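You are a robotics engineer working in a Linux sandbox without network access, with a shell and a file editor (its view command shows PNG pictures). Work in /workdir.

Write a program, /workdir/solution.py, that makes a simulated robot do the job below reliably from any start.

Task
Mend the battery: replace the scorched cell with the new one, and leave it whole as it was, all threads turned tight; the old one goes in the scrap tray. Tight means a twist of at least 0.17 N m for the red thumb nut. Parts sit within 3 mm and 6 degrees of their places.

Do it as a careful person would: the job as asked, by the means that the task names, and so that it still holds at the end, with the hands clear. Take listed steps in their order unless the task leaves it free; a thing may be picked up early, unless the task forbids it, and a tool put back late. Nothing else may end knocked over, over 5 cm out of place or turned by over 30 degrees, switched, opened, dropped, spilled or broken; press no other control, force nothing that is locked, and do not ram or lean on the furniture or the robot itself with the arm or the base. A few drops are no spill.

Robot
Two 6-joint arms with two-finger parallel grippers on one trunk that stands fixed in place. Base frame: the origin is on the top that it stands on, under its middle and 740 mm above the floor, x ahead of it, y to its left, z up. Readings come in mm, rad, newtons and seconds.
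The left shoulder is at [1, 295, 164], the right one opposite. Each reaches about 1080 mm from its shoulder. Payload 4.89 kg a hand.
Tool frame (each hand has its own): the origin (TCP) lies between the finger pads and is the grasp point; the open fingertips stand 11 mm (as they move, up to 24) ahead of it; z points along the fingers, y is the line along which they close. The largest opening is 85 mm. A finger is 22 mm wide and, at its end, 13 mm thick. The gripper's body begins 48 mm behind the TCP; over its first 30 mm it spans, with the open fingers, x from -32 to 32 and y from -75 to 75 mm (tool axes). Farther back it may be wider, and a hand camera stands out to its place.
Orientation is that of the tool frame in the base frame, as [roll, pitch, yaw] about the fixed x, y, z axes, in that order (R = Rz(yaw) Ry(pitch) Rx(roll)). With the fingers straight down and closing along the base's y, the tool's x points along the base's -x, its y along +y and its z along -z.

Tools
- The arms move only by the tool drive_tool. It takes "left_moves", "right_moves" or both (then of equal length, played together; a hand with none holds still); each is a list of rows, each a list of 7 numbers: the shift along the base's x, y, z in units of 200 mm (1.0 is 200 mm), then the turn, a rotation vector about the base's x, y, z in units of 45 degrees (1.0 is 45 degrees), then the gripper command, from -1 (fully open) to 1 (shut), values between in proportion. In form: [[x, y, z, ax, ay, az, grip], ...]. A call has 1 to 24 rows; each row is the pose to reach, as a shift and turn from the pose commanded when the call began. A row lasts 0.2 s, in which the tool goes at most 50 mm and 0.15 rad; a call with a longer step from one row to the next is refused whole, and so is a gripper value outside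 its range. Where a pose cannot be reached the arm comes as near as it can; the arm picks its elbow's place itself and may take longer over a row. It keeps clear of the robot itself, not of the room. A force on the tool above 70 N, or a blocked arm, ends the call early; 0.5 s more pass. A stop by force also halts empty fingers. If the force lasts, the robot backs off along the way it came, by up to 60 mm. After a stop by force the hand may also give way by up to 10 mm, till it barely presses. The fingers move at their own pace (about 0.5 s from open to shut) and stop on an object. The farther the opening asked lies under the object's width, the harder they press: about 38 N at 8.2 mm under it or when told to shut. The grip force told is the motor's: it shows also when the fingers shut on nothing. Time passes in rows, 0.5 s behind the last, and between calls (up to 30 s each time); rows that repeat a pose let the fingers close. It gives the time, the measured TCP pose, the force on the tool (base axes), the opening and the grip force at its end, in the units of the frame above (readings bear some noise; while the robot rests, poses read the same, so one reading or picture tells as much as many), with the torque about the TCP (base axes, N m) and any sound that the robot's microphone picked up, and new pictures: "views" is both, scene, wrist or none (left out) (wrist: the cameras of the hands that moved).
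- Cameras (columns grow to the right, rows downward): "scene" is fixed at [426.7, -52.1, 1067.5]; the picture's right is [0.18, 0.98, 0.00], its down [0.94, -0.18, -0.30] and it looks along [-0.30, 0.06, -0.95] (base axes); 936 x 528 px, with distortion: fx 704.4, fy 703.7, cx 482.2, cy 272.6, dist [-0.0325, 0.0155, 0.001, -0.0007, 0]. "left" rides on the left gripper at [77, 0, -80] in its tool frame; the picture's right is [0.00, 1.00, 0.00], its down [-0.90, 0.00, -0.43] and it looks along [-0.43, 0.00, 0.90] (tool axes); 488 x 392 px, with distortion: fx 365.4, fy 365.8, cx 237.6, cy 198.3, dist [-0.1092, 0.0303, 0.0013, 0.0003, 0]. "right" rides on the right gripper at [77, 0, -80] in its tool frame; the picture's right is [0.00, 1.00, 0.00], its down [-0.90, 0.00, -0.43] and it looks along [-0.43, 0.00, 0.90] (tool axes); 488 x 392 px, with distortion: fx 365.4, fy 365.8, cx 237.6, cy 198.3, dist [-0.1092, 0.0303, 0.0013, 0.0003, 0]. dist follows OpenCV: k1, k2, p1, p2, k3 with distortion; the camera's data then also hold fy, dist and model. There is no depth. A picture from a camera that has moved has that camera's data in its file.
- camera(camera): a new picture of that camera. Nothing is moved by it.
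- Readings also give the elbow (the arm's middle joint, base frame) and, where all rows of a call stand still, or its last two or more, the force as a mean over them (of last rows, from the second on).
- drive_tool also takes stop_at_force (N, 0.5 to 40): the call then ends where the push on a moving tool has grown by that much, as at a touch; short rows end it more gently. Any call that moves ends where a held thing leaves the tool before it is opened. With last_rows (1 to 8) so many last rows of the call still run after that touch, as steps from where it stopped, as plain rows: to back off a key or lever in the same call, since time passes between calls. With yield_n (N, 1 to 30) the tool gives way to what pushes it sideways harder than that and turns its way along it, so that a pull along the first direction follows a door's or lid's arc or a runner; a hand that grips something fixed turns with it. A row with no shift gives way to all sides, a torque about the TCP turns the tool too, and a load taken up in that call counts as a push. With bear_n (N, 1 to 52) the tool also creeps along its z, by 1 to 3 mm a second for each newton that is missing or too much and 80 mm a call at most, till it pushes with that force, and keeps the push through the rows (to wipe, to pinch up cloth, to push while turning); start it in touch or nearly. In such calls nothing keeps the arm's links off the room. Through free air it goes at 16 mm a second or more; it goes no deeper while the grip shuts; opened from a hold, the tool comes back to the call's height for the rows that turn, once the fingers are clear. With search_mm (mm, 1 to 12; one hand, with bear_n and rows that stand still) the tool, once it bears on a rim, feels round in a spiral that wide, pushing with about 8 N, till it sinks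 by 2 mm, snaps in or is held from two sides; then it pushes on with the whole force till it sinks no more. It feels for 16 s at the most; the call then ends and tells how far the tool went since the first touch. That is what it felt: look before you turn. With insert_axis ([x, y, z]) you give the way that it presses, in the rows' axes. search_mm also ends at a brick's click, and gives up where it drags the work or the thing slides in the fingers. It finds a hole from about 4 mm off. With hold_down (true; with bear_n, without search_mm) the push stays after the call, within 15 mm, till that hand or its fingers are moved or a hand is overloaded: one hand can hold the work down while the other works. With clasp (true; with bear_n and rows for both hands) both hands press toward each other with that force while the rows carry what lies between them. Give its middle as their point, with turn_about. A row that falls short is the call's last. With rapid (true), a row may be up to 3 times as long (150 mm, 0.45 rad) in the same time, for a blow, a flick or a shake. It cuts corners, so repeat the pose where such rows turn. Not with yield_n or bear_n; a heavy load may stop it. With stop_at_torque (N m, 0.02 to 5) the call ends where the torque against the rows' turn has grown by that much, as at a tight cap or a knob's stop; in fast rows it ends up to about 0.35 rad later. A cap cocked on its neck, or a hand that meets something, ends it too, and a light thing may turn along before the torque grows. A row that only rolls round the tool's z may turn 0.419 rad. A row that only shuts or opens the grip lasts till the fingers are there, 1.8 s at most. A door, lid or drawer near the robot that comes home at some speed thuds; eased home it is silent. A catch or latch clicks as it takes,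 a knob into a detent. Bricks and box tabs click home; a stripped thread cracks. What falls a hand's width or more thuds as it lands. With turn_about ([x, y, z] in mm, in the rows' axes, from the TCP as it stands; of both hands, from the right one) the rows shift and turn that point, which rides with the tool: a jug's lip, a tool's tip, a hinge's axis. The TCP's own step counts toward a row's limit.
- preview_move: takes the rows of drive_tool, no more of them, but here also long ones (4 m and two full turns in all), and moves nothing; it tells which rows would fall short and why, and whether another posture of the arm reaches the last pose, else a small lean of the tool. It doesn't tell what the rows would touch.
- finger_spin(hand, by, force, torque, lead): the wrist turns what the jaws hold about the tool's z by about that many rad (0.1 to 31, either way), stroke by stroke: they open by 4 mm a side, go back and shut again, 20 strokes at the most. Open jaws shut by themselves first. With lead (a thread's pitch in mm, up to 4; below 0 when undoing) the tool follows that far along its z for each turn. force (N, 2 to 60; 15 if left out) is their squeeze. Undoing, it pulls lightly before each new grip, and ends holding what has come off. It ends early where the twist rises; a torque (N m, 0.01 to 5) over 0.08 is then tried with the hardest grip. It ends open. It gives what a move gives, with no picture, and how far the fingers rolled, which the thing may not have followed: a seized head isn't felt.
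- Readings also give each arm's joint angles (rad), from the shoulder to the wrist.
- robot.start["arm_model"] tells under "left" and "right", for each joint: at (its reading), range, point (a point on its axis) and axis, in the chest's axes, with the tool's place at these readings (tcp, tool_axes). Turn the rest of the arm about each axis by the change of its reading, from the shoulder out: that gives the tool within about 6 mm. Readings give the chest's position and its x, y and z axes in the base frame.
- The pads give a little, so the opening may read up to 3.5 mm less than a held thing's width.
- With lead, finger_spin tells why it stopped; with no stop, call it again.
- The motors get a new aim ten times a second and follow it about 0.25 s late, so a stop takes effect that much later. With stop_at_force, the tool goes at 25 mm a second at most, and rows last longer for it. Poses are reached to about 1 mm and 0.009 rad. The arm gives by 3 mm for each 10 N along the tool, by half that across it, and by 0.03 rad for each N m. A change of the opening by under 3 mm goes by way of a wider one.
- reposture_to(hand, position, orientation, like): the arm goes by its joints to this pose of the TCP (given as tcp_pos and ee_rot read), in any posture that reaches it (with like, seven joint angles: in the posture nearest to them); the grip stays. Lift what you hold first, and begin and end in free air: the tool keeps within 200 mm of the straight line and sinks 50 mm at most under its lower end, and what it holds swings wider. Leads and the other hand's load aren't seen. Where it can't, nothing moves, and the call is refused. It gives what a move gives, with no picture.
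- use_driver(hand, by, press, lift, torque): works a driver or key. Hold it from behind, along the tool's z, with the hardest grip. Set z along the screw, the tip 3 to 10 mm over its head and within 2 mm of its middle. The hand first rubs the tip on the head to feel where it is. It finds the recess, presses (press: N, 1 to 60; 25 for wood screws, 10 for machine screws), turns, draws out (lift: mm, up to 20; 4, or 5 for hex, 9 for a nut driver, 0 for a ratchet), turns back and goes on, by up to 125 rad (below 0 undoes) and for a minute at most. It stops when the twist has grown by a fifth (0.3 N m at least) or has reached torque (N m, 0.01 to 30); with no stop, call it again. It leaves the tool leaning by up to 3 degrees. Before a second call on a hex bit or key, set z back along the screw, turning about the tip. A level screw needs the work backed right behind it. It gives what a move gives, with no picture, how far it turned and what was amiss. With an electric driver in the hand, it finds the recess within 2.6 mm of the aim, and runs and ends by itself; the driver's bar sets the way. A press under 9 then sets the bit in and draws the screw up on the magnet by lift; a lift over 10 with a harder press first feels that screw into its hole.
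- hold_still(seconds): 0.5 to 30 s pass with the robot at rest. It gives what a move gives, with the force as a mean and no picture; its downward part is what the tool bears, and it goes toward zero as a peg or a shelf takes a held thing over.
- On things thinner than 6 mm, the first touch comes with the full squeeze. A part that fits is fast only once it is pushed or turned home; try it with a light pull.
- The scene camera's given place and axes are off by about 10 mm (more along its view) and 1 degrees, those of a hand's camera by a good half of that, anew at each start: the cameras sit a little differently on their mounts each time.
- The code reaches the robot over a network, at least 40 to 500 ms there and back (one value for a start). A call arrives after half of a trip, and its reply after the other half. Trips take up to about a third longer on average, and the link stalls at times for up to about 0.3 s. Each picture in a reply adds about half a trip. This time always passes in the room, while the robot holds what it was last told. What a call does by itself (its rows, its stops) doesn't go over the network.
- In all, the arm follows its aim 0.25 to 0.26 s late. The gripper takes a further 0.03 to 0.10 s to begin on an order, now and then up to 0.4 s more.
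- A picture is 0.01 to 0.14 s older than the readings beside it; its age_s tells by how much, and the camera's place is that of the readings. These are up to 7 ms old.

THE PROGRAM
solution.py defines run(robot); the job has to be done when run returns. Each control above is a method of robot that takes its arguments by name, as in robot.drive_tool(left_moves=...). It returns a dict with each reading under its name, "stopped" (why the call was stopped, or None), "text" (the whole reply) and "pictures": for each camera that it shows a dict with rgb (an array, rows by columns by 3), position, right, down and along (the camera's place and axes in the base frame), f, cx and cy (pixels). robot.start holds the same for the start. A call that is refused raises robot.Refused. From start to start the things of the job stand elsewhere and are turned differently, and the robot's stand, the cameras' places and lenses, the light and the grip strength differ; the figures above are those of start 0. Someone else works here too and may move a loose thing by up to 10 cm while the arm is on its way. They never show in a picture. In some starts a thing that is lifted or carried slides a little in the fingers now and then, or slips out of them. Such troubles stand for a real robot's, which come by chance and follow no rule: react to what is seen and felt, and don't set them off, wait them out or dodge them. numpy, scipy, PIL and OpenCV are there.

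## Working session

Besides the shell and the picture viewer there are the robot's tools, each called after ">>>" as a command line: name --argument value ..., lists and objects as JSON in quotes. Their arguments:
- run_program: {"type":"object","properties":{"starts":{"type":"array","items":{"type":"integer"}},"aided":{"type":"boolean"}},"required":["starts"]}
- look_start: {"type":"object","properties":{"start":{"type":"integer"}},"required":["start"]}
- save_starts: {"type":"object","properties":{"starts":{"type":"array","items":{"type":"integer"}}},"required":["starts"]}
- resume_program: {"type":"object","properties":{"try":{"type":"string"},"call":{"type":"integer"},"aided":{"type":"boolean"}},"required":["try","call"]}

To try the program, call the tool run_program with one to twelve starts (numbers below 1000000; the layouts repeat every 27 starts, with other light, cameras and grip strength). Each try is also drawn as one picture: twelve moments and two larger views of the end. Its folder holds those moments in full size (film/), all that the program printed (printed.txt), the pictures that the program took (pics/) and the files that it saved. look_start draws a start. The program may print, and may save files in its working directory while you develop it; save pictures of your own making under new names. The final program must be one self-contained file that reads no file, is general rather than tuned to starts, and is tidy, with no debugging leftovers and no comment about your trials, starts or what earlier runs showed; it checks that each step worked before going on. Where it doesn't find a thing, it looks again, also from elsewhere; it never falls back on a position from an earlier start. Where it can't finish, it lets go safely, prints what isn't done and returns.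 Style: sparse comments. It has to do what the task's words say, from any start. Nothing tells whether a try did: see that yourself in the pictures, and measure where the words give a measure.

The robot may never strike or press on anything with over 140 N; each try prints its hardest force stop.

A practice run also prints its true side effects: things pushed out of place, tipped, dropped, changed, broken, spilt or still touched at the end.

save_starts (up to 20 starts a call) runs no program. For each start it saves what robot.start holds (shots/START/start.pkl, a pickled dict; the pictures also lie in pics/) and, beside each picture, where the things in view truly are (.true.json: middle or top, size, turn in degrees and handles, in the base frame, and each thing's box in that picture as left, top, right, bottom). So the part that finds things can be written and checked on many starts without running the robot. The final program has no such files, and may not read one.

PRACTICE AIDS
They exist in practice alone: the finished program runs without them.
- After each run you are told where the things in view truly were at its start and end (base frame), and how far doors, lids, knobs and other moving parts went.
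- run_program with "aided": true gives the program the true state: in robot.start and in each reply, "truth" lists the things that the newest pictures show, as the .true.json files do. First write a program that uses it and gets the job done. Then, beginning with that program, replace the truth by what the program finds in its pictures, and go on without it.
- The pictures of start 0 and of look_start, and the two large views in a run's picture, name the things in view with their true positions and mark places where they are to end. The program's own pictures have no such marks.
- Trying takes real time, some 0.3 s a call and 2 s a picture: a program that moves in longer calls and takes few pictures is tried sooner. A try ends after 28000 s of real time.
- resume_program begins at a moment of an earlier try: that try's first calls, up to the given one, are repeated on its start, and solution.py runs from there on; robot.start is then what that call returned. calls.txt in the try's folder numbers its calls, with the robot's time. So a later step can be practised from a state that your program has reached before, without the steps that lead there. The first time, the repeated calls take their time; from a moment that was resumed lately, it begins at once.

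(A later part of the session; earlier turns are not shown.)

```bash
cd /workdir; ls runs/014_start1; wc -l runs/014_start*/log.txt; cut -c1-230 runs/014_start1/log.txt | sed -n 1,130p
```

```text
calls.txt
film
film.png
log.txt
meta.pkl
pics
printed.txt
solution.py
   518 runs/014_start0/log.txt
   433 runs/014_start1/log.txt
   132 runs/014_start6/log.txt
   517 runs/014_start7/log.txt
  1600 total
   5.4 1 l drive  [550.  148.3 419.1] yaw -178 lean 0.1 gap 85.1 F [-0.2  0.2  0. ] Tz -0.01 
  10.1 3 r drive  [ 318.7 -209.6  321.2] yaw -31 lean 0.3 gap 85.2 F [-0.4 -0.1  0. ] Tz 0.02 
  11.7 4 r drive  [ 264.2 -150.1  331.2] yaw -1 lean 0.4 gap 85.2 F [ 0.4 -0.7  0.5] Tz 0.01 
  11.7 5 r camer {'camera': 'right'} [ 264.2 -150.1  331.2] yaw -1 lean 0.4 gap 85.2 F [ 0.4 -0.7  0.5] Tz 0.01 
  11.7    > sight ('lid', ('0.97', '[135.6 -82.6  80.5] z[0. 0. 1.] yaw 180'))
  14.6 7 r drive  [257.5 150.1 330.7] yaw 0 lean 0.1 gap 85.2 F [-0.5  0.8  0. ] Tz 0.01 
  14.6 8 r camer {'camera': 'right'} [257.5 150.1 330.7] yaw 0 lean 0.1 gap 85.2 F [-0.5  0.8  0. ] Tz 0.01 
  14.6    > sight ('lid', ('0.92', '[134.6 -77.3  80.5] z[0. 0. 1.] yaw -179'))
  17.4 10 r drive  [138.3 -83.2 174.3] yaw -0 lean 0.5 gap 85.2 F [-0.3  0.5 -0.2] Tz 0.00 
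  17.4 11 r camer {'camera': 'right'} [138.3 -83.2 174.3] yaw -0 lean 0.5 gap 85.2 F [-0.3  0.5 -0.2] Tz 0.00 
  20.4 13 r drive  [133.  -82.  176.6] yaw -70 lean 0.2 gap 85.2 F [-0.5  0.5  0.2] Tz 0.01 
  20.4 14 r camer {'camera': 'right'} [133.  -82.  176.6] yaw -70 lean 0.2 gap 85.2 F [-0.5  0.5  0.2] Tz 0.01 
  23.4 16 r drive  [135.9 -82.1 174.4] yaw -140 lean 0.4 gap 85.2 F [ 0.1  0.2 -0.2] Tz 0.02 
  23.4 17 r camer {'camera': 'right'} [135.9 -82.1 174.4] yaw -140 lean 0.4 gap 85.2 F [ 0.1  0.2 -0.2] Tz 0.02 
  23.4    > calibrate ('[129.9 -80.    0. ] z[-0.  0.  1.] yaw 0', '[ 76.4  -0.7 -86.8]', [([130.0, -80.0, 91.0], 90.0, 0)])
  23.4    > sight ('scrap tray', None)
  23.4    > sight ('scrap tray', ('0.98', '[ 76.9 183.6  15. ] z[0. 0. 1.] yaw -161'))
  23.4    > sight ('scrap tray', None)
  23.4    > sight ('scrap tray', ('0.69', '[ 91.  177.7  15. ] z[0. 0. 1.] yaw 113'))
  23.4    > sight ('scrap tray', None)
  23.4    > sight ('stand', ('0.87', '[210.  100.9   0. ] z[0. 0. 1.] yaw 91'))
  23.4    > sight ('stand', ('0.97', '[210.1 100.5   0. ] z[0. 0. 1.] yaw 90'))
  23.4    > sight ('stand', None)
  23.4    > sight ('stand', None)
  23.4    > sight ('stand', ('0.92', '[210.4 101.2   0. ] z[0. 0. 1.] yaw 90'))
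  23.4    > sight ('new cell', None)
  23.4    > sight ('new cell', ('0.80', '[247.2 -60.2  32.5] z[0. 0. 1.] yaw 69'))
  23.4    > sight ('new cell', None)
  23.4    > sight ('new cell', ('0.95', '[247.  -59.9  32.5] z[0. 0. 1.] yaw 44'))
  23.4    > sight ('new cell', ('0.88', '[247.9 -59.7  32.5] z[0. 0. 1.] yaw 19'))
  23.4 ##### Done: find the pack.
  26.0 19 r drive  [248.  -58.6 144.8] yaw -150 lean 0.4 gap 85.2 F [ 0.2 -0.6 -0.1] Tz 0.02 
  26.0 20 r camer {'camera': 'right'} [248.  -58.6 144.8] yaw -150 lean 0.4 gap 85.2 F [ 0.2 -0.6 -0.1] Tz 0.02 
  26.0    > sight ('new cell', ('0.95', '[247.1 -60.   32.5] z[0. 0. 1.] yaw 30'))
  28.9 22 r drive  [245.4 -61.4 146.9] yaw -90 lean 0.3 gap 85.2 F [-0.1  0.1  0.2] Tz -0.02 
  28.9 23 r camer {'camera': 'right'} [245.4 -61.4 146.9] yaw -90 lean 0.3 gap 85.2 F [-0.1  0.1  0.2] Tz -0.02 
  28.9    > sight ('new cell', ('0.96', '[246.8 -59.8  32.5] z[0. 0. 1.] yaw 30'))
  28.9    > locate ('new cell', True, '[247.  -60.   32.5] z[0. 0. 1.] yaw 30', 'TRUE', [([247.0, -60.0, 33.0], -158.0, 0)])
  28.9 ##### Done: get the new cell ready.
  31.4 26 r drive  [ 129.1 -120.4  140.3] yaw -52 lean 0.1 gap 31.9 F [0.2 0.1 1.4] Tz -0.01 
  32.2 27 r drive  [ 131.  -119.1  131.1] yaw -52 lean 0.2 gap 31.9 F [ 0.9 -0.7 -0.2] Tz -0.04 
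  33.0 28 r drive  [ 130.  -120.2  131.2] yaw -52 lean 0.4 gap 31.9 F [-0.6  0.9  0. ] Tz -0.01 
  33.0 29 r camer {'camera': 'right'} [ 130.  -120.2  131.2] yaw -52 lean 0.4 gap 31.9 F [-0.6  0.9  0. ] Tz -0.01 
  33.0    > refit ('nut', '[ 129.9 -119.9   95. ] z[-0.  0.  1.] yaw 0', 'was', '[ 130. -120.   95.] z[-0.  0.  1.] yaw 0', 'tool-d', '[-0.1 -0.1 -0. ]', 'TRUE', [([130.0, -120.0, 92.0], 90.0, 0), ([130.0, -40.0, 92.0], 90.0, 0)])
  35.3 30 r drive {'stop_at_force': 5} [ 129.5 -120.9  111.7] yaw -52 lean 0.2 gap 31.9 F [ 1.2  0.4 -0.5] Tz 0.02 
  36.3 31 r drive  [ 130.2 -119.9  109.9] yaw -52 lean 0.2 gap 31.9 F [ 0.  -0.3 -0.6] Tz 0.00 
  42.7 32 r drive  [ 130.5 -119.1  109.7] yaw -52 lean 0.3 gap 24.8 F [-0.2 -0.6 -2.6] Tz 0.01 
  49.2 33 r drive  [ 130.7 -119.4  110. ] yaw -52 lean 0.1 gap 24.8 F [-0.3 -0.9  0.6] Tz 0.00 
  55.8 34 r drive  [ 130.8 -119.5  110.8] yaw -52 lean 0.1 gap 24.8 F [ 0.1 -0.2  0.2] Tz 0.07 
  62.3 35 r drive  [ 130.5 -119.9  111.8] yaw -52 lean 0.2 gap 24.8 F [-3.7  0.4  0.3] Tz -0.02 
  63.5 36 r drive {'stop_at_force': 2.0} [ 130.4 -119.5  111.7] yaw -52 lean 0.3 gap 24.8 F [-0.1  0.3 -0.2] Tz 0.01 stopped in row 3 (right hand): the force on the tool changed by as much as was asked; the commanded pose now lies
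  64.3 37 r drive {'stop_at_force': 10} [ 130.5 -119.5  111.8] yaw -52 lean 0.2 gap 24.8 F [-2.9 -0.1  0.3] Tz 0.00 
  70.9 38 r drive  [ 130.5 -119.3  111.6] yaw -52 lean 0.5 gap 24.8 F [-4.5  3.2  0.9] Tz -0.01 
  77.9 39 r drive  [ 130.2 -119.6  112.8] yaw -52 lean 0.3 gap 24.8 F [-5.8 -0.6  3.6] Tz 0.01 
  84.9 40 r drive  [ 130.8 -119.9  113.6] yaw -52 lean 0.6 gap 24.8 F [-6.8 -1.2  5.3] Tz -0.05 
  92.3 41 r drive  [ 130.8 -119.7  112.8] yaw -52 lean 0.4 gap 24.2 F [-2.6 -0.4 -0.1] Tz -0.03 
  93.8 42 r drive {'stop_at_force': 2.0} [ 130.6 -119.9  112.7] yaw -52 lean 0.3 gap 24.2 F [-0.7 -0.4 -0.3] Tz 0.03 stopped in row 4 (right hand): the force on the tool changed by as much as was asked; the commanded pose now lies
  94.5 43 r drive {'stop_at_force': 10} [ 130.8 -119.8  112.8] yaw -52 lean 0.4 gap 24.2 F [-3.2 -0.5  0.5] Tz 0.00 
 101.1 44 r drive  [ 130.3 -119.5  113.1] yaw -51 lean 0.6 gap 23.8 F [-4.   2.6 -0.6] Tz -0.03 
 108.3 45 r drive  [ 130.  -119.3  113.2] yaw -51 lean 0.6 gap 23.8 F [-3.1  3.1 -0.1] Tz -0.01 
 115.1 46 r drive  [ 130.7 -119.7  114.5] yaw -51 lean 0.2 gap 24.5 F [-0.3 -0.7 -0.4] Tz 0.00 
 121.7 47 r drive  [ 130.9 -119.6  115.3] yaw -52 lean 0.3 gap 24.5 F [-4.6 -0.9  4. ] Tz -0.01 
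 122.7 48 r drive {'stop_at_force': 2.0} [ 130.7 -119.6  115.2] yaw -52 lean 0.2 gap 24.5 F [-2.  -0.7 -0.4] Tz 0.00 stopped in row 2 (right hand): the force on the tool changed by as much as was asked; the commanded pose now lies
 123.4 49 r drive {'stop_at_force': 10} [ 130.9 -119.6  115.3] yaw -52 lean 0.3 gap 24.5 F [-3.8  0.1  1.1] Tz 0.01 
 130.0 50 r drive  [ 130.9 -119.1  116.1] yaw -52 lean 0.7 gap 24.7 F [-3.8 -1.1  0.7] Tz -0.02 
 136.6 51 r drive  [ 130.4 -119.6  116.2] yaw -51 lean 0.5 gap 24.7 F [-5.6 -1.1  4.3] Tz -0.02 
 144.0 52 r drive  [ 131.2 -119.8  116.1] yaw -51 lean 0.5 gap 24.7 F [-4.3 -0.7  0.9] Tz 0.00 
 150.6 53 r drive  [ 130.4 -119.3  116.2] yaw -51 lean 0.5 gap 24.9 F [-4.3 -0.4 -0.1] Tz -0.04 
 152.9 54 r drive {'stop_at_force': 2.0} [ 131.5 -119.   119.4] yaw -51 lean 0.6 gap 24.9 F [-3.1  0.4 -1.4] Tz -0.01 
 154.5 55 r hold_ {'seconds': 1.0} [ 131.5 -119.   119.6] yaw -51 lean 0.6 gap 24.9 F [-3.7 -0.4  0.3] Tz -0.01 
 156.2 56 r drive {'stop_at_force': 4.0} [ 131.9 -119.1  132.7] yaw -51 lean 0.4 gap 24.9 F [ 0.   0.6 -0.1] Tz 0.02 
 157.2 58 r drive  [ 130.8 -120.1  143. ] yaw -51 lean 0.4 gap 24.9 F [ 0.1  0.4 -0.1] Tz -0.02 
 159.2 59 r drive  [251.1  -4.5 145.2] yaw -52 lean 0.2 gap 24.9 F [0.7 0.  0.1] Tz 0.02 
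 159.2 60 r camer {'camera': 'right'} [251.1  -4.5 145.2] yaw -52 lean 0.2 gap 24.9 F [0.7 0.  0.1] Tz 0.02 
 159.2    > refit ('nut', '[251.   -4.4 127.4] z[ 0.03 -0.04  1.  ] yaw -52', 'was', '[251.1  -4.4 130.2] z[ 0. -0.  1.] yaw -52', 'tool-d', '[-0.1 -0.   2.8]', 'TRUE', [([252.0, -6.0, 127.0], 19.0, 1), ([131.0, -41.0, 92.0], 90.0
 160.9 61 r drive  [248.   -5.8  40.5] yaw -52 lean 0.2 gap 24.9 F [-0.5 -0.6 -0.3] Tz 0.02 
 163.4 62 r drive {'stop_at_force': 2.5} [249.3  -5.   26.2] yaw -52 lean 0.2 gap 24.9 F [-0.6 -0.2 -0.1] Tz -0.03 stopped in row 10 (right hand): the force on the tool changed by as much as was asked; the commanded pose now lies 
 164.4 63 r drive  [249.3  -5.   26.1] yaw -52 lean 0.2 gap 38.6 F [-0.9 -0.9  0.5] Tz 0.02 
 164.4 ##### Done: take the first nut off.
 166.1 65 r drive  [248.6  -6.7 143.5] yaw -52 lean 0.2 gap 38.6 F [-0.3 -0.6 -0.5] Tz -0.04 
 167.9 66 r drive  [130.6 -37.4 142.4] yaw -52 lean 0.0 gap 32.3 F [-0.3  0.4 -0.4] Tz 0.01 
 168.7 67 r drive  [130.4 -39.7 131.3] yaw -52 lean 0.2 gap 32.3 F [0.2 0.  0. ] Tz 0.02 
 168.7 68 r camer {'camera': 'right'} [130.4 -39.7 131.3] yaw -52 lean 0.2 gap 32.3 F [0.2 0.  0. ] Tz 0.02 
 168.7    > refit ('nut', '[130.7 -40.8  95. ] z[-0.  0.  1.] yaw 0', 'was', '[129.9 -40.   95. ] z[-0.  0.  1.] yaw 0', 'tool-d', '[ 1.1 -0.2 -0. ]', 'TRUE', [([250.0, -7.0, 8.0], 18.0, 0), ([131.0, -41.0, 92.0], 90.0, 0)])
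 171.1 69 r drive {'stop_at_force': 5} [130.3 -40.7 109.8] yaw -52 lean 0.2 gap 32.3 F [0.6 0.1 0. ] Tz -0.02 
 171.8 70 r drive  [129.6 -40.8 110.9] yaw -52 lean 0.4 gap 32.3 F [ 0.5  0.  -0.7] Tz 0.00 
 172.6 71 r drive  [129.9 -40.8 108.6] yaw -52 lean 0.5 gap 32.3 F [-0.2  0.2  0.3] Tz 0.02 
 173.4 72 r drive  [129.6 -39.8 109.8] yaw -52 lean 0.2 gap 32.3 F [-0.6  0.5 -0.7] Tz -0.02 
 179.8 73 r drive  [129.3 -38.4 110.7] yaw -52 lean 0.2 gap 24.7 F [-1.3  0.6  1.4] Tz -0.02 
 186.5 74 r drive  [130.6 -39.5 111.3] yaw -52 lean 0.2 gap 24.7 F [ 0.5 -3.   0.6] Tz -0.02 
 193.1 75 r drive  [129.2 -38.7 112.5] yaw -52 lean 0.2 gap 24.7 F [-1.2 -0.4  2.7] Tz -0.03 
 199.6 76 r drive  [129.1 -38.8 112. ] yaw -52 lean 0.4 gap 24.7 F [-0.6  0.7  0.6] Tz 0.05 
 200.6 77 r drive {'stop_at_force': 2.0} [129.1 -38.8 112. ] yaw -52 lean 0.4 gap 24.7 F [-0.6 -0.4  0.7] Tz 0.01 stopped in row 2 (right hand): the force on the tool changed by as much as was asked; the commanded pose now lies on
 201.4 78 r drive {'stop_at_force': 10} [129.  -38.7 112. ] yaw -52 lean 0.4 gap 24.7 F [-0.1 -2.7  1.8] Tz 0.00 
 208.2 79 r drive  [129.3 -38.9 111.9] yaw -52 lean 0.2 gap 24.7 F [-0.5  0.4 -0.2] Tz 0.04 
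 214.7 80 r drive  [129.8 -38.7 112.3] yaw -52 lean 0.1 gap 24.7 F [-0.6 -0.6  0.1] Tz 0.04 
 221.5 81 r drive  [129.3 -38.6 112.6] yaw -52 lean 0.3 gap 24.5 F [-0.5  0.   0.3] Tz 0.04 
 228.0 82 r drive  [129.7 -39.3 113.4] yaw -52 lean 0.1 gap 24.5 F [-1.2 -1.2  3.4] Tz -0.02 
 229.4 83 r drive {'stop_at_force': 2.0} [129.9 -40.1 113.4] yaw -52 lean 0.1 gap 24.5 F [ 0.5 -2.3  0.1] Tz 0.01 stopped in row 4 (right hand): the force on the tool changed by as much as was asked; the commanded pose now lies on
 230.1 84 r drive {'stop_at_force': 10} [129.8 -39.6 113.4] yaw -52 lean 0.1 gap 24.5 F [-0.8 -3.  -0.1] Tz 0.01 
 236.7 85 r drive  [129.2 -38.2 114.2] yaw -52 lean 0.1 gap 24.1 F [-0.3 -0.8  0.6] Tz 0.01 
 243.3 86 r drive  [129.  -38.2 114. ] yaw -52 lean 0.4 gap 24.5 F [-2.1 -0.9  0.4] Tz -0.06 
 249.8 87 r drive  [129.7 -38.5 114.3] yaw -52 lean 0.2 gap 24.8 F [ 0.7  0.6 -2.2] Tz -0.03 
 256.8 88 r drive  [129.6 -38.5 114.8] yaw -52 lean 0.1 gap 24.8 F [-0.8  0.  -0.3] Tz 0.01 
 258.2 89 r drive {'stop_at_force': 2.0} [129.7 -38.5 114.7] yaw -52 lean 0.1 gap 24.8 F [ 0.2 -0.3  0. ] Tz 0.01 stopped in row 5 (right hand): the force on the tool changed by as much as was asked; the commanded pose now lies on
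 259.0 90 r drive {'stop_at_force': 10} [129.7 -38.5 114.7] yaw -52 lean 0.1 gap 24.8 F [ 0.3  0.3 -0.8] Tz 0.04 
 266.8 91 r drive  [129.3 -38.8 114.9] yaw -52 lean 0.4 gap 24.8 F [ 0.4  0.6 -0.3] Tz 0.01 
 274.5 92 r drive  [128.8 -38.7 115.7] yaw -52 lean 0.3 gap 24.8 F [ 0.1 -4.5  2.7] Tz 0.02 
 281.7 93 r drive  [129.1 -38.2 116.2] yaw -52 lean 0.1 gap 24.8 F [-0.4 -0.4  0.1] Tz -0.03 
 288.3 94 r drive  [128.7 -37.7 116.5] yaw -52 lean 0.2 gap 24.8 F [-1.5 -0.1  3.7] Tz 0.00 
 289.6 95 r drive {'stop_at_force': 2.0} [128.6 -38.2 116.4] yaw -52 lean 0.2 gap 24.8 F [-0.2  0.8 -0.3] Tz 0.00 stopped in row 4 (right hand): the force on the tool changed by as much as was asked; the commanded pose now lies on
 290.4 96 r drive {'stop_at_force': 10} [128.2 -37.5 116.5] yaw -51 lean 0.2 gap 24.8 F [-0.4 -1.   1.1] Tz 0.00 
 297.0 97 r drive  [129.5 -37.9 116.5] yaw -51 lean 0.4 gap 24.8 F [-3.1 -0.4  0.9] Tz 0.00 
 303.8 98 r drive  [129.3 -38.  117.3] yaw -51 lean 0.1 gap 24.0 F [-0.5 -1.4  3.3] Tz 0.00 
 310.4 99 r drive  [129.1 -37.8 116.3] yaw -52 lean 0.4 gap 24.8 F [-1.7 -0.2  0. ] Tz -0.02 
 317.0 100 r drive  [128.8 -37.8 116.9] yaw -52 lean 0.3 gap 24.8 F [0.  0.1 0.4] Tz -0.02 
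 318.0 101 r drive {'stop_at_force': 2.0} [129.  -37.9 117.2] yaw -52 lean 0.3 gap 24.8 F [-0.5  0.3 -0.1] Tz 0.00 stopped in row 2 (right hand): the force on the tool changed by as much as was asked; the commanded pose now lies o
 318.8 102 r drive {'stop_at_force': 10} [128.9 -37.8 116.2] yaw -52 lean 0.3 gap 24.8 F [ 0.4 -0.8  1.4] Tz 0.02 
 325.3 103 r drive  [128.7 -37.7 116.4] yaw -51 lean 0.4 gap 24.8 F [-1.  -0.6  0.4] Tz 0.06 
 331.9 104 r drive  [129.4 -37.  117.3] yaw -51 lean 0.3 gap 24.8 F [-1.4 -0.4  0. ] Tz 0.02 
 338.5 105 r drive  [129.1 -37.7 116.3] yaw -51 lean 0.2 gap 24.4 F [-1.2  0.   0.6] Tz -0.01 
 345.1 106 r drive  [130.  -38.4 115.9] yaw -51 lean 0.3 gap 24.4 F [ 0.8 -4.   0.6] Tz -0.03 
 346.5 107 r drive {'stop_at_force': 2.0} [129.7 -38.5 116.2] yaw -51 lean 0.3 gap 24.4 F [ 1.2 -0.1  0.1] Tz 0.01 stopped in row 4 (right hand): the force on the tool changed by as much as was asked; the commanded pose now lies o
 347.2 108 r drive {'stop_at_force': 10} [129.8 -38.3 115.9] yaw -52 lean 0.6 gap 24.4 F [ 0.5 -3.4  0.2] Tz 0.00 
 354.0 109 r drive  [130.  -37.6 116.6] yaw -51 lean 0.4 gap 24.9 F [-2.6  0.6  0.5] Tz -0.02 
 360.6 110 r drive  [129.1 -37.6 116.5] yaw -51 lean 0.5 gap 24.9 F [-1.8 -2.9 -0.2] Tz 0.02 
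 367.6 111 r drive  [129.9 -37.6 115.9] yaw -51 lean 0.4 gap 24.9 F [-3.  -0.2 -0.3] Tz 0.00 
 374.2 112 r drive  [128.7 -37.9 116.3] yaw -51 lean 0.4 gap 24.0 F [ 0.7 -0.8 -0.6] Tz -0.01 
 375.2 113 r drive {'stop_at_force': 2.0} [128.8 -37.7 116.5] yaw -51 lean 0.4 gap 24.0 F [-0.5  0.2 -1.2] Tz 0.00 stopped in row 2 (right hand): the force on the tool changed by as much as was asked; the commanded pose now lies o
 376.0 114 r drive {'stop_at_force': 10} [129.  -37.8 116.3] yaw -51 lean 0.4 gap 24.0 F [-2.5 -0.4  0.8] Tz -0.03 
```

```bash
cd /workdir && cat > lg.sh <<'E'
#!/bin/bash
# lg.sh run_start from to [width]
sed -n "$2,$3p" runs/$1/log.txt | sed -e "s/{'camera': 'right'}.*//" -e "s/stopped in row \([0-9]*\) (right hand): the force on the tool changed by as much as was asked.*/STOP\1/" -e "s/'stop_at_force'/saf/" -e "s/ r drive//" -e "s/  */ /g" -e "s/\[ /[/g" -e "s/z\[-\?0\. -\?0\. 1\.\]//g" -e "s/'//g" | cut -c1-${4:-200}
E
chmod +x lg.sh; ./lg.sh 014_start1 131 250
```

```text
 382.8 115 [129.2 -38. 116.2] yaw -51 lean 0.5 gap 24.1 F [-0.4 -1. 2.9] Tz 0.04 
 389.8 116 [129.7 -37.8 116. ] yaw -52 lean 0.4 gap 24.8 F [-0.7 -0.5 0.4] Tz 0.00 
 396.4 117 [129.6 -37.8 116.4] yaw -51 lean 0.5 gap 24.8 F [-4. -1.4 1.6] Tz 0.01 
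 402.9 118 [130.1 -37.4 115.6] yaw -51 lean 0.4 gap 24.8 F [-1.5 -0.7 0.7] Tz -0.02 
 405.1 119 {saf: 2.0} [129.7 -38.1 119.6] yaw -51 lean 0.3 gap 24.8 F [0.1 1.1 -0.4] Tz 0.00 
 406.7 120 r hold_ {seconds: 1.0} [129.7 -38. 119.7] yaw -51 lean 0.3 gap 24.8 F [-0.6 -0.6 -0.2] Tz -0.03 
 408.2 121 {saf: 4.0} [129.1 -36.7 130.4] yaw -51 lean 0.3 gap 24.8 F [-0.4 0.6 -0.2] Tz 0.00 
 409.2 123 [128.5 -36.3 145.5] yaw -51 lean 0.3 gap 24.8 F [-0.6 -0.3 0. ] Tz 0.04 
 410.7 124 [140.9 79.7 143.2] yaw -51 lean 0.4 gap 24.8 F [-0.2 0. 0.1] Tz 0.00 
 410.7 125 r camer 
 410.7 > refit (nut, None, was, [141. 79.7 128.2] z[-0.01 -0. 1. ] yaw -51, tool-d, None, TRUE, [([250.0, -7.0, 8.0], 18.0, 0), ([142.0, 78.0, 126.0], -14.0, 0)])
 412.4 126 [139.9 78.9 38.9] yaw -51 lean 0.3 gap 24.8 F [-0.2 -0.7 -0.4] Tz 0.03 
 415.2 127 {saf: 2.5} [140.5 79. 25.6] yaw -51 lean 0.3 gap 24.8 F [0.9 -0.3 -0.3] Tz 0.01 STOP11
 416.2 128 [140.5 79. 25.6] yaw -51 lean 0.3 gap 38.5 F [-0.7 -0.3 0.5] Tz -0.01 
 416.2 ##### Done: take the second nut off.
 417.9 130 [141.4 77.6 141.4] yaw -51 lean 0.3 gap 38.5 F [0. 0. 0.3] Tz 0.02 
 419.9 131 [128.8 -78.1 142.8] yaw -90 lean 0.1 gap 30.2 F [0.8 0.1 -0.6] Tz 0.00 
 420.7 132 [128.9 -80. 136.5] yaw -90 lean 0.2 gap 30.2 F [-0.3 -0.2 0.1] Tz -0.01 
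 421.5 133 [129.9 -79.2 135.2] yaw -90 lean 0.4 gap 30.2 F [1. 0.3 0.5] Tz -0.03 
 422.2 134 [130.2 -80.7 135.5] yaw -90 lean 0.4 gap 30.2 F [-1.7 -0.4 0.4] Tz 0.04 
 423.0 135 [130. -80. 135.4] yaw -90 lean 0.2 gap 30.2 F [-0.1 0.5 0. ] Tz -0.02 
 423.0 136 r camer 
 423.0 > refit (lid, [129.6 -78.8 80.5]  yaw -0, was, [129.9 -80. 80.5]  yaw 0, tool-d, [-1.2 0.3 -0. ], TRUE, [([130.0, -79.0, 91.0], 89.0, 0)])
 425.6 137 {saf: 5} [130.1 -80. 110.2] yaw -90 lean 0.2 gap 30.2 F [-0.2 -0.6 0.1] Tz -0.01 
 426.4 138 [131.1 -80. 111.3] yaw -90 lean 0.2 gap 30.2 F [-0.3 -0.2 0.6] Tz -0.01 
 427.1 139 [129.1 -78.8 111.3] yaw -90 lean 0.3 gap 30.2 F [0.6 -0.5 0.1] Tz 0.01 
 427.9 140 [130.2 -80.8 111. ] yaw -90 lean 0.3 gap 30.2 F [0.2 -0.7 -0.5] Tz 0.02 
 428.9 141 [129.7 -80.8 111.1] yaw -90 lean 0.2 gap 14.0 F [0.1 0.3 1.1] Tz -0.02 
 431.0 142 {saf: 2.0} [129.8 -82.1 114.3] yaw -90 lean 0.3 gap 14.0 F [0.3 0.1 -1.2] Tz -0.02 
 432.6 143 r hold_ {seconds: 1.0} [129.8 -82.1 114.3] yaw -90 lean 0.3 gap 14.0 F [-0.4 0.4 -0.7] Tz 0.00 
 435.0 144 {saf: 4.0} [129.9 -82.2 138.7] yaw -90 lean 0.3 gap 14.0 F [0.9 -0.1 -0.1] Tz 0.03 
 435.9 146 [128.8 -81.5 153.4] yaw -90 lean 0.3 gap 14.0 F [0.4 -0.3 -1.2] Tz 0.00 
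 437.9 147 [264.9 -190. 152.6] yaw -90 lean 0.0 gap 14.0 F [0. 0.7 -1.4] Tz -0.02 
 437.9 148 r camer 
 437.9 > refit (lid, None, was, [264.9 -190. 122.1]  yaw -0, tool-d, None, TRUE, [([265.0, -188.0, 132.0], 90.0, 0)])
 439.6 149 [265.9 -191.2 47.4] yaw -90 lean 0.4 gap 14.0 F [0.2 -0.3 -1.5] Tz -0.02 
 442.1 150 {saf: 2.5} [265.7 -190. 34.8] yaw -90 lean 0.4 gap 14.0 F [-0.2 -0.3 -0.4] Tz 0.01 STOP10
 443.1 151 [265.6 -191.1 34.8] yaw -90 lean 0.4 gap 27.8 F [-0.2 -0.2 0.3] Tz 0.00 
 443.1 ##### Done: take the lid off.
 444.7 153 [266.9 -190.5 141.6] yaw -90 lean 0.3 gap 27.8 F [-0.1 0.4 -0.3] Tz -0.04 
 446.7 154 [130.8 -79.9 162.6] yaw -90 lean 0.4 gap 85.2 F [0.5 -0.8 0.7] Tz 0.03 
 446.7 155 r camer 
 450.4 157 [128.2 -80.2 158.1] yaw -0 lean 0.3 gap 85.2 F [0.5 0.2 -0.1] Tz -0.04 
 450.4 158 r camer 
 450.4 > inspect_cells ([153.9 -32. 44.5]  yaw 0, -130, -4, np.True_)
 450.4 ##### Done: find the scorched cell.
 457.4 160 [229.9 -20.1 199.5] yaw -45 lean 0.4 gap 85.2 F [-0.4 -0.7 0. ] Tz 0.00 
 462.8 161 l drive [494.4 775.2 422. ] yaw -109 lean 0.0 gap 85.1 F [-0.2 0.3 -1.3] Tz 0.00 
 465.4 163 [76.8 183.1 199.5] yaw -30 lean 0.4 gap 85.2 F [0.7 0.2 0.3] Tz -0.02 
 465.4 164 r camer 
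 465.4 > sight (scrap tray, (0.94, [80.8 182.3 15. ]  yaw -162))
 468.5 166 [81.4 183.3 200.7] yaw -90 lean 0.2 gap 85.2 F [0.3 0.3 -0.5] Tz 0.03 
 468.5 167 r camer 
 468.5 > sight (scrap tray, (0.95, [78.2 181.4 15. ]  yaw -162))
 468.5 > locate (scrap tray, True, [79.5 181.5 21.5]  yaw -162, TRUE, [([79.0, 183.0, 4.0], 108.0, None), ([79.0, 183.0, 15.0], 108.0, 0)])
 471.1 169 [155.2 -28.2 144.6] yaw -130 lean 0.4 gap 27.4 F [-0.2 -0.1 0.3] Tz 0.00 
 471.9 170 [155.6 -29.1 108.3] yaw -130 lean 0.4 gap 27.4 F [-0.1 1.6 0.1] Tz 0.00 
 472.7 171 [156.9 -28.9 107.7] yaw -130 lean 0.1 gap 27.4 F [-0.5 0.2 0.4] Tz 0.00 
 473.4 172 [156.7 -28.8 108.6] yaw -130 lean 0.1 gap 27.4 F [0.1 0.2 -0.3] Tz -0.03 
 475.8 173 {saf: 5} [157.8 -30.4 81.9] yaw -130 lean 0.1 gap 27.4 F [-0.2 0.1 -0.1] Tz 0.01 
 476.6 174 [156.3 -28.2 81.5] yaw -130 lean 0.3 gap 27.4 F [0.6 0.1 0.1] Tz 0.00 
 477.4 175 [156.1 -28.8 82.1] yaw -130 lean 0.3 gap 27.4 F [-0.3 0.1 0.1] Tz 0.00 
 478.3 176 [156.1 -28.5 81.8] yaw -130 lean 0.3 gap 18.1 F [0.1 0.8 1. ] Tz 0.00 
 480.3 177 {saf: 2.0} [155.6 -29.4 84.5] yaw -130 lean 0.3 gap 18.1 F [1.5 0.8 -0.3] Tz 0.01 STOP7
 481.7 178 {saf: 10} [156.3 -28.5 82.4] yaw -130 lean 0.4 gap 18.1 F [-0.4 -0.7 -0.7] Tz -0.02 
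 482.6 179 [156.4 -28.3 82.5] yaw -130 lean 0.1 gap 26.9 F [0.1 -0.1 0.6] Tz -0.03 
 482.6 ##### Trouble: the scorched cell is stuck.
 485.2 180 {saf: 5.0} [158. -28. 110.] yaw -130 lean 0.1 gap 26.9 F [0.2 0.1 -0.1] Tz 0.01 
 486.1 182 [156.3 -29.7 141.8] yaw -130 lean 0.1 gap 26.9 F [0.3 -0.8 0.4] Tz -0.01 
 489.3 183 [230.9 -18.7 199.6] yaw -45 lean 0.2 gap 85.1 F [-0.2 0.1 -0.5] Tz 0.03 
 491.9 185 [78. 180.8 199.4] yaw -30 lean 0.4 gap 85.1 F [0.3 0.8 0.1] Tz -0.02 
 491.9 186 r camer 
 491.9 > sight (scrap tray, (0.99, [80.7 181.9 21.5]  yaw -162))
 494.9 188 [82.1 182.5 201.2] yaw -90 lean 0.2 gap 85.1 F [0. -0.2 -0.3] Tz -0.03 
 494.9 189 r camer 
 494.9 > sight (scrap tray, (0.99, [78.7 181. 21.5]  yaw -162))
 494.9 > locate (scrap tray, True, [79.5 181.4 21.7]  yaw -162, TRUE, [([79.0, 183.0, 4.0], 108.0, None), ([79.0, 183.0, 15.0], 108.0, 0)])
 497.5 191 [156. -31. 143.6] yaw -130 lean 0.4 gap 26.9 F [0.6 0.4 0.2] Tz 0.02 
 498.4 192 [157.2 -28.4 108.9] yaw -130 lean 0.2 gap 26.9 F [-0.5 0.3 0.8] Tz -0.02 
 499.1 193 [157. -29.5 108.7] yaw -130 lean 0.2 gap 26.9 F [0.8 -0.3 0.4] Tz 0.04 
 499.9 194 [155.9 -28.5 107.8] yaw -130 lean 0.4 gap 26.9 F [0.5 -0.6 -0.7] Tz -0.04 
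 500.7 195 [157.1 -28.3 107.4] yaw -130 lean 0.2 gap 26.9 F [0.3 -1.1 -0.4] Tz 0.01 
 503.1 196 {saf: 5} [155.5 -29. 82. ] yaw -130 lean 0.2 gap 26.9 F [0.3 0.5 0.3] Tz -0.02 
 503.8 197 [155.7 -28.8 83.1] yaw -130 lean 0.3 gap 26.9 F [0.4 -0.4 -0.8] Tz -0.01 
 504.6 198 [157. -28.7 81.4] yaw -130 lean 0.2 gap 26.9 F [-0.5 0.3 0.2] Tz 0.01 
 505.4 199 [156.5 -29.5 81.9] yaw -130 lean 0.6 gap 26.9 F [-1. 0.3 0.7] Tz 0.00 
 506.4 200 [156.5 -29.4 82. ] yaw -130 lean 0.6 gap 18.5 F [-0.7 0.5 -0.2] Tz 0.02 
 508.5 201 {saf: 2.0} [157.2 -29.2 85.2] yaw -130 lean 0.5 gap 18.5 F [-0.4 -0.9 0.1] Tz 0.02 
 510.1 202 r hold_ {seconds: 1.0} [157.2 -29.2 85.2] yaw -130 lean 0.6 gap 18.5 F [-0.6 -0.6 -1.2] Tz 0.02 
 512.3 203 {saf: 4.0} [156.9 -27.9 106.2] yaw -130 lean 0.6 gap 18.5 F [0.2 0.5 -0.6] Tz -0.01 
 514.0 205 [157.1 -28.8 189.5] yaw -130 lean 0.3 gap 18.5 F [-0.2 0.5 0.3] Tz 0.01 
 516.2 206 [79. 186.6 186.7] yaw -90 lean 0.6 gap 18.5 F [-0.7 0.7 -1.6] Tz 0.00 
 516.2 207 r camer 
 516.2 > refit (scorched cell, [78.3 210.4 121.9] z[0. 1. -0.02] yaw -1, was, [78.6 182.7 149.2] z[0.01 -0. 1. ] yaw 40, tool-d, [-27.7 -0. 27.4], TRUE, [([79.0, 184.0, 149.0], 131.0, 0)])
 516.2 208 r camer 
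 516.2 > refit (scrap tray, [78.2 180.8 21.7]  yaw -162, was, [79.5 181.4 21.7]  yaw -162, tool-d, [0.6 1.3 0. ], TRUE, [([79.0, 183.0, 4.0], 108.0, None), ([79.0, 183.0, 15.0], 108.0, 0)])
 518.1 209 [79.8 184.9 87.8] yaw -90 lean 0.6 gap 18.5 F [-0.4 -1.1 1. ] Tz 0.01 
 520.8 210 {saf: 2.5} [80.3 184.4 73.9] yaw -90 lean 0.6 gap 18.5 F [-0.7 -0.4 0. ] Tz -0.02 STOP11
 521.8 211 [80.3 184.4 73.9] yaw -90 lean 0.6 gap 30.0 F [0.5 1. -0.6] Tz 0.01 
 523.4 213 [80.2 182.6 142.3] yaw -90 lean 0.6 gap 30.0 F [0.5 0.2 0.4] Tz 0.01 
 524.2 214 [80.4 181.1 145.3] yaw -90 lean 0.2 gap 85.1 F [-0.5 0. -0.7] Tz -0.01 
 524.2 215 r camer 
 524.2 > sight (scorched cell, (0.88, [79.7 184.1 32.5]  yaw 89))
 527.2 217 [79.7 185. 144. ] yaw -150 lean 0.3 gap 85.1 F [-0.3 -1.4 0. ] Tz 0.04 
 527.2 218 r camer 
 527.2 > sight (scorched cell, (0.73, [86.1 185. 32.5]  yaw 89))
 527.2 > locate (scorched cell, True, [79.9 181.9 35.4]  yaw 89, TRUE, [([80.0, 182.0, 37.0], 131.0, 0)])
 527.2 ##### Trouble: the scorched cell is not in the tray.
 530.1 219 {saf: 5.0} [80.8 184.9 173.3] yaw -150 lean 0.3 gap 85.1 F [0. 0.3 0.3] Tz 0.01 
 534.0 221 [228.2 -20. 198.7] yaw -45 lean 0.1 gap 85.1 F [0.1 0.4 0.6] Tz -0.01 
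 536.6 223 [79.8 183.4 198.8] yaw -30 lean 0.3 gap 85.1 F [0.4 0.3 -0.1] Tz 0.00 
 536.6 224 r camer 
 536.6 > sight (scrap tray, (0.99, [80.8 181.9 21.7]  yaw -162))
 539.5 226 [81.3 180.5 202.7] yaw -90 lean 0.5 gap 85.1 F [0.4 0.4 0. ] Tz -0.02 
 539.5 227 r camer 
 539.5 > sight (scrap tray, (0.98, [78.8 181. 21.7]  yaw -162))
 539.5 > locate (scrap tray, True, [79.7 181.4 21.7]  yaw -162, TRUE, [([79.0, 183.0, 4.0], 108.0, None), ([79.0, 183.0, 15.0], 108.0, 0)])
 541.4 229 [78.2 180.5 144.4] yaw -90 lean 0.1 gap 85.1 F [-0.6 0.6 0.3] Tz -0.02 
 541.4 230 r camer 
 541.4 > sight (scorched cell, (0.91, [80.1 183.2 32.5]  yaw 91))
```

```bash
cd /workdir && ./lg.sh 014_start6 24 85 330
```

```text
 24.2 > sight (stand, None)
 24.2 > sight (stand, (0.92, [210.7 200. 0. ]  yaw 90))
 24.2 > sight (new cell, None)
 24.2 > sight (new cell, (0.76, [173.4 283.5 32.5]  yaw 139))
 24.2 > sight (new cell, None)
 24.2 > sight (new cell, (0.61, [174.8 287.1 9. ] z[-0.03 1. 0. ] yaw 90))
 24.2 > sight (new cell, None)
 24.2 ##### Done: find the pack.
 24.2 18 preview right hand would fall short: row 6, 7, 8, 9 (row 6: the arm would meet the other arm; short by 19.0 mm and 0.017 rad; no clear posture reaches the last pose from here; it does with the tool turned by 
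 24.2 19 preview right hand would fall short: row 11, 12, 13, 14, 15 (row 11: the arm would meet the other arm; short by 5.0 mm and 0.0 rad; no clear posture reaches the last pose from here; it does with the tool turn
 24.2 20 preview right hand would fall short: row 12, 13, 14, 15 (row 12: the arm would meet the other arm; short by 13.0 mm and 0.0 rad; no clear posture reaches the last pose from here; it does with the tool turned 
 24.2 21 preview right hand would fall short: row 5, 6, 7, 8, 9 (row 5: the arm would meet the other arm; short by 14.0 mm and 0.017 rad; another posture of the arm reaches the last pose)
 27.3 23 [189.7 26.4 176.4] yaw -140 lean 0.3 gap 85.4 F [-0.4 0. -0.2] Tz 0.00 
 30.0 24 [189.5 284.1 144.1] yaw -120 lean 0.2 gap 85.4 F [0.4 0.2 -0.1] Tz 0.02 
 30.8 25 [174. 283.5 145.7] yaw -120 lean 0.3 gap 85.4 F [0.4 0.6 0.9] Tz -0.02 
 30.8 26 r camer 
 30.8 > sight (new cell, (0.95, [173.7 283.9 32.5]  yaw 60))
 30.8 27 preview right hand would fall short: row 4, 5, 6, 7, 8, 9 (row 4: the arm would meet the other arm; short by 0.0 mm and 0.297 rad; another posture of the arm reaches the last pose)
 32.4 29 [190.3 283.2 145.9] yaw -120 lean 0.2 gap 85.4 F [-0.1 -0.3 -0.1] Tz 0.00 
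 35.0 30 [190. 283.3 144.3] yaw -60 lean 0.1 gap 85.4 F [0.1 -0.2 0.5] Tz -0.01 
 35.9 31 [173.7 284.4 145.3] yaw -60 lean 0.2 gap 85.4 F [-0.5 -0.7 0.5] Tz 0.01 
 35.9 32 r camer 
 35.9 > sight (new cell, (0.98, [173. 284.1 32.5]  yaw 120))
 35.9 > locate (new cell, True, [173.3 283.9 32.5]  yaw 60, TRUE, [([173.0, 284.0, 33.0], 153.0, 0)])
 38.1 34 [173.1 283.9 142. ] yaw -60 lean 0.2 gap 33.7 F [-0.1 0. 1. ] Tz 0.01 
 39.5 35 [173.2 284.1 95.9] yaw -60 lean 0.3 gap 33.7 F [-1.5 0.3 0. ] Tz 0.00 
 39.5 36 r camer 
 39.5 > refit (new cell, [173.1 283.9 32.5]  yaw 60, was, [173.3 283.9 32.5]  yaw 60, tool-d, [-0.2 0.1 0. ], TRUE, [([173.0, 284.0, 33.0], 153.0, 0)])
 42.3 37 {saf: 5} [173.1 283.9 70. ] yaw -60 lean 0.4 gap 33.7 F [0.2 -0.4 -0.1] Tz -0.01 
 43.3 38 [173.1 283.9 70.2] yaw -60 lean 0.4 gap 18.3 F [0. -0.3 1.9] Tz -0.01 
 45.6 39 {saf: 2.0} [173. 283.7 73.5] yaw -60 lean 0.4 gap 18.3 F [1. 0.3 -0.9] Tz -0.03 
 47.2 40 r hold_ {seconds: 1.0} [173. 283.7 73.5] yaw -60 lean 0.4 gap 18.3 F [-1. -0.5 -0.3] Tz -0.03 
 48.7 41 {saf: 4.0} [173.2 283.7 78. ] yaw -60 lean 0.4 gap 18.3 F [-0.2 0.8 0.4] Tz -0.03 
 48.7 42 preview right hand would fall short: row 4, 5, 6 (row 4: the arm would meet the other arm; short by 37.0 mm and 0.0 rad; another posture of the arm reaches the last pose)
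 50.7 44 [173.3 284. 188.7] yaw -60 lean 0.3 gap 18.3 F [-0.2 0. -0.9] Tz -0.01 
 51.6 45 [190.5 283.1 188.4] yaw -60 lean 0.3 gap 18.3 F [1.1 -0.4 -0.4] Tz 0.01 
 53.2 46 [189.3 165.2 186.6] yaw -60 lean 0.2 gap 18.3 F [1.4 0.2 -1. ] Tz -0.02 
 54.7 47 [140.5 164.8 189. ] yaw -60 lean 0.1 gap 18.3 F [0.3 0.4 0.7] Tz -0.01 
 54.7 48 r camer 
 54.7 > refit (new cell, [140.2 165.3 151. ]  yaw 60, was, [140.4 164.8 151.5]  yaw 60, tool-d, [-0.6 -0. 0.5], TRUE, [([141.0, 165.0, 151.0], 153.0, 0)])
 56.5 49 [139.4 165.6 84.3] yaw -60 lean 0.1 gap 18.3 F [-0.1 -0.5 -0.4] Tz 0.00 
 59.2 50 {saf: 2.5} [139.4 165.6 70.2] yaw -60 lean 0.1 gap 18.3 F [0.4 -0.4 0.2] Tz -0.02 STOP10
 60.3 51 [139.4 165.6 70.1] yaw -60 lean 0.1 gap 32.1 F [0.2 0.1 -0.2] Tz -0.01 
 62.0 53 [139.6 165.1 141.8] yaw -60 lean 0.1 gap 32.1 F [0.1 0. -0.2] Tz 0.01 
 63.4 54 [139.6 165. 146.1] yaw -60 lean 0.1 gap 85.2 F [0.4 0. -0.2] Tz 0.00 
 63.4 55 r camer 
 63.4 > sight (new cell, (0.98, [139.2 165.8 32.5]  yaw 120))
 66.8 57 [139.1 166.1 144.8] yaw 0 lean 0.3 gap 85.2 F [0.2 -0.1 -1. ] Tz -0.01 
 66.8 58 r camer 
 66.8 > sight (new cell, (0.98, [138.9 165.5 32.5]  yaw 120))
 66.8 > locate (new cell, True, [139.2 165.7 32.5]  yaw 120, TRUE, [([139.0, 165.0, 33.0], 153.0, 0)])
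 70.3 60 [139.1 166.5 142. ] yaw -60 lean 0.2 gap 33.9 F [0.4 0.6 -1. ] Tz 0.01 
 71.8 61 [139.1 165.4 96.7] yaw -60 lean 0.2 gap 33.9 F [0.4 0.3 -0.7] Tz -0.03 
 72.6 62 [139.4 166. 95.6] yaw -60 lean 0.5 gap 33.9 F [0.4 0.1 0.1] Tz 0.02 
 73.5 63 [139.3 165.9 96.9] yaw -60 lean 0.2 gap 33.9 F [0.1 -0.2 -1. ] Tz -0.03 
 74.3 64 [138.7 166. 95.6] yaw -60 lean 0.4 gap 33.9 F [-0.4 -0.1 -0.4] Tz 0.01 
 74.3 65 r camer 
 74.3 > refit (new cell, [139.4 165.7 32.5]  yaw 120, was, [139.2 165.7 32.5]  yaw 120, tool-d, [0.1 -0.2 -0. ], TRUE, [([139.0, 165.0, 33.0], 153.0, 0)])
 77.0 66 {saf: 5} [139.8 164.8 70.7] yaw -60 lean 0.2 gap 33.9 F [0.3 -0.5 -0.3] Tz 0.02 
 77.9 67 [139. 165.9 69.3] yaw -60 lean 0.4 gap 33.9 F [0.6 1. -0.8] Tz -0.03 
 78.7 68 [138.6 165.9 70.5] yaw -60 lean 0.2 gap 33.9 F [0.1 0.7 -0.3] Tz -0.01 
 79.6 69 [139.6 164.6 69.4] yaw -60 lean 0.4 gap 33.9 F [-0.6 -0.2 -0.4] Tz 0.00 
```

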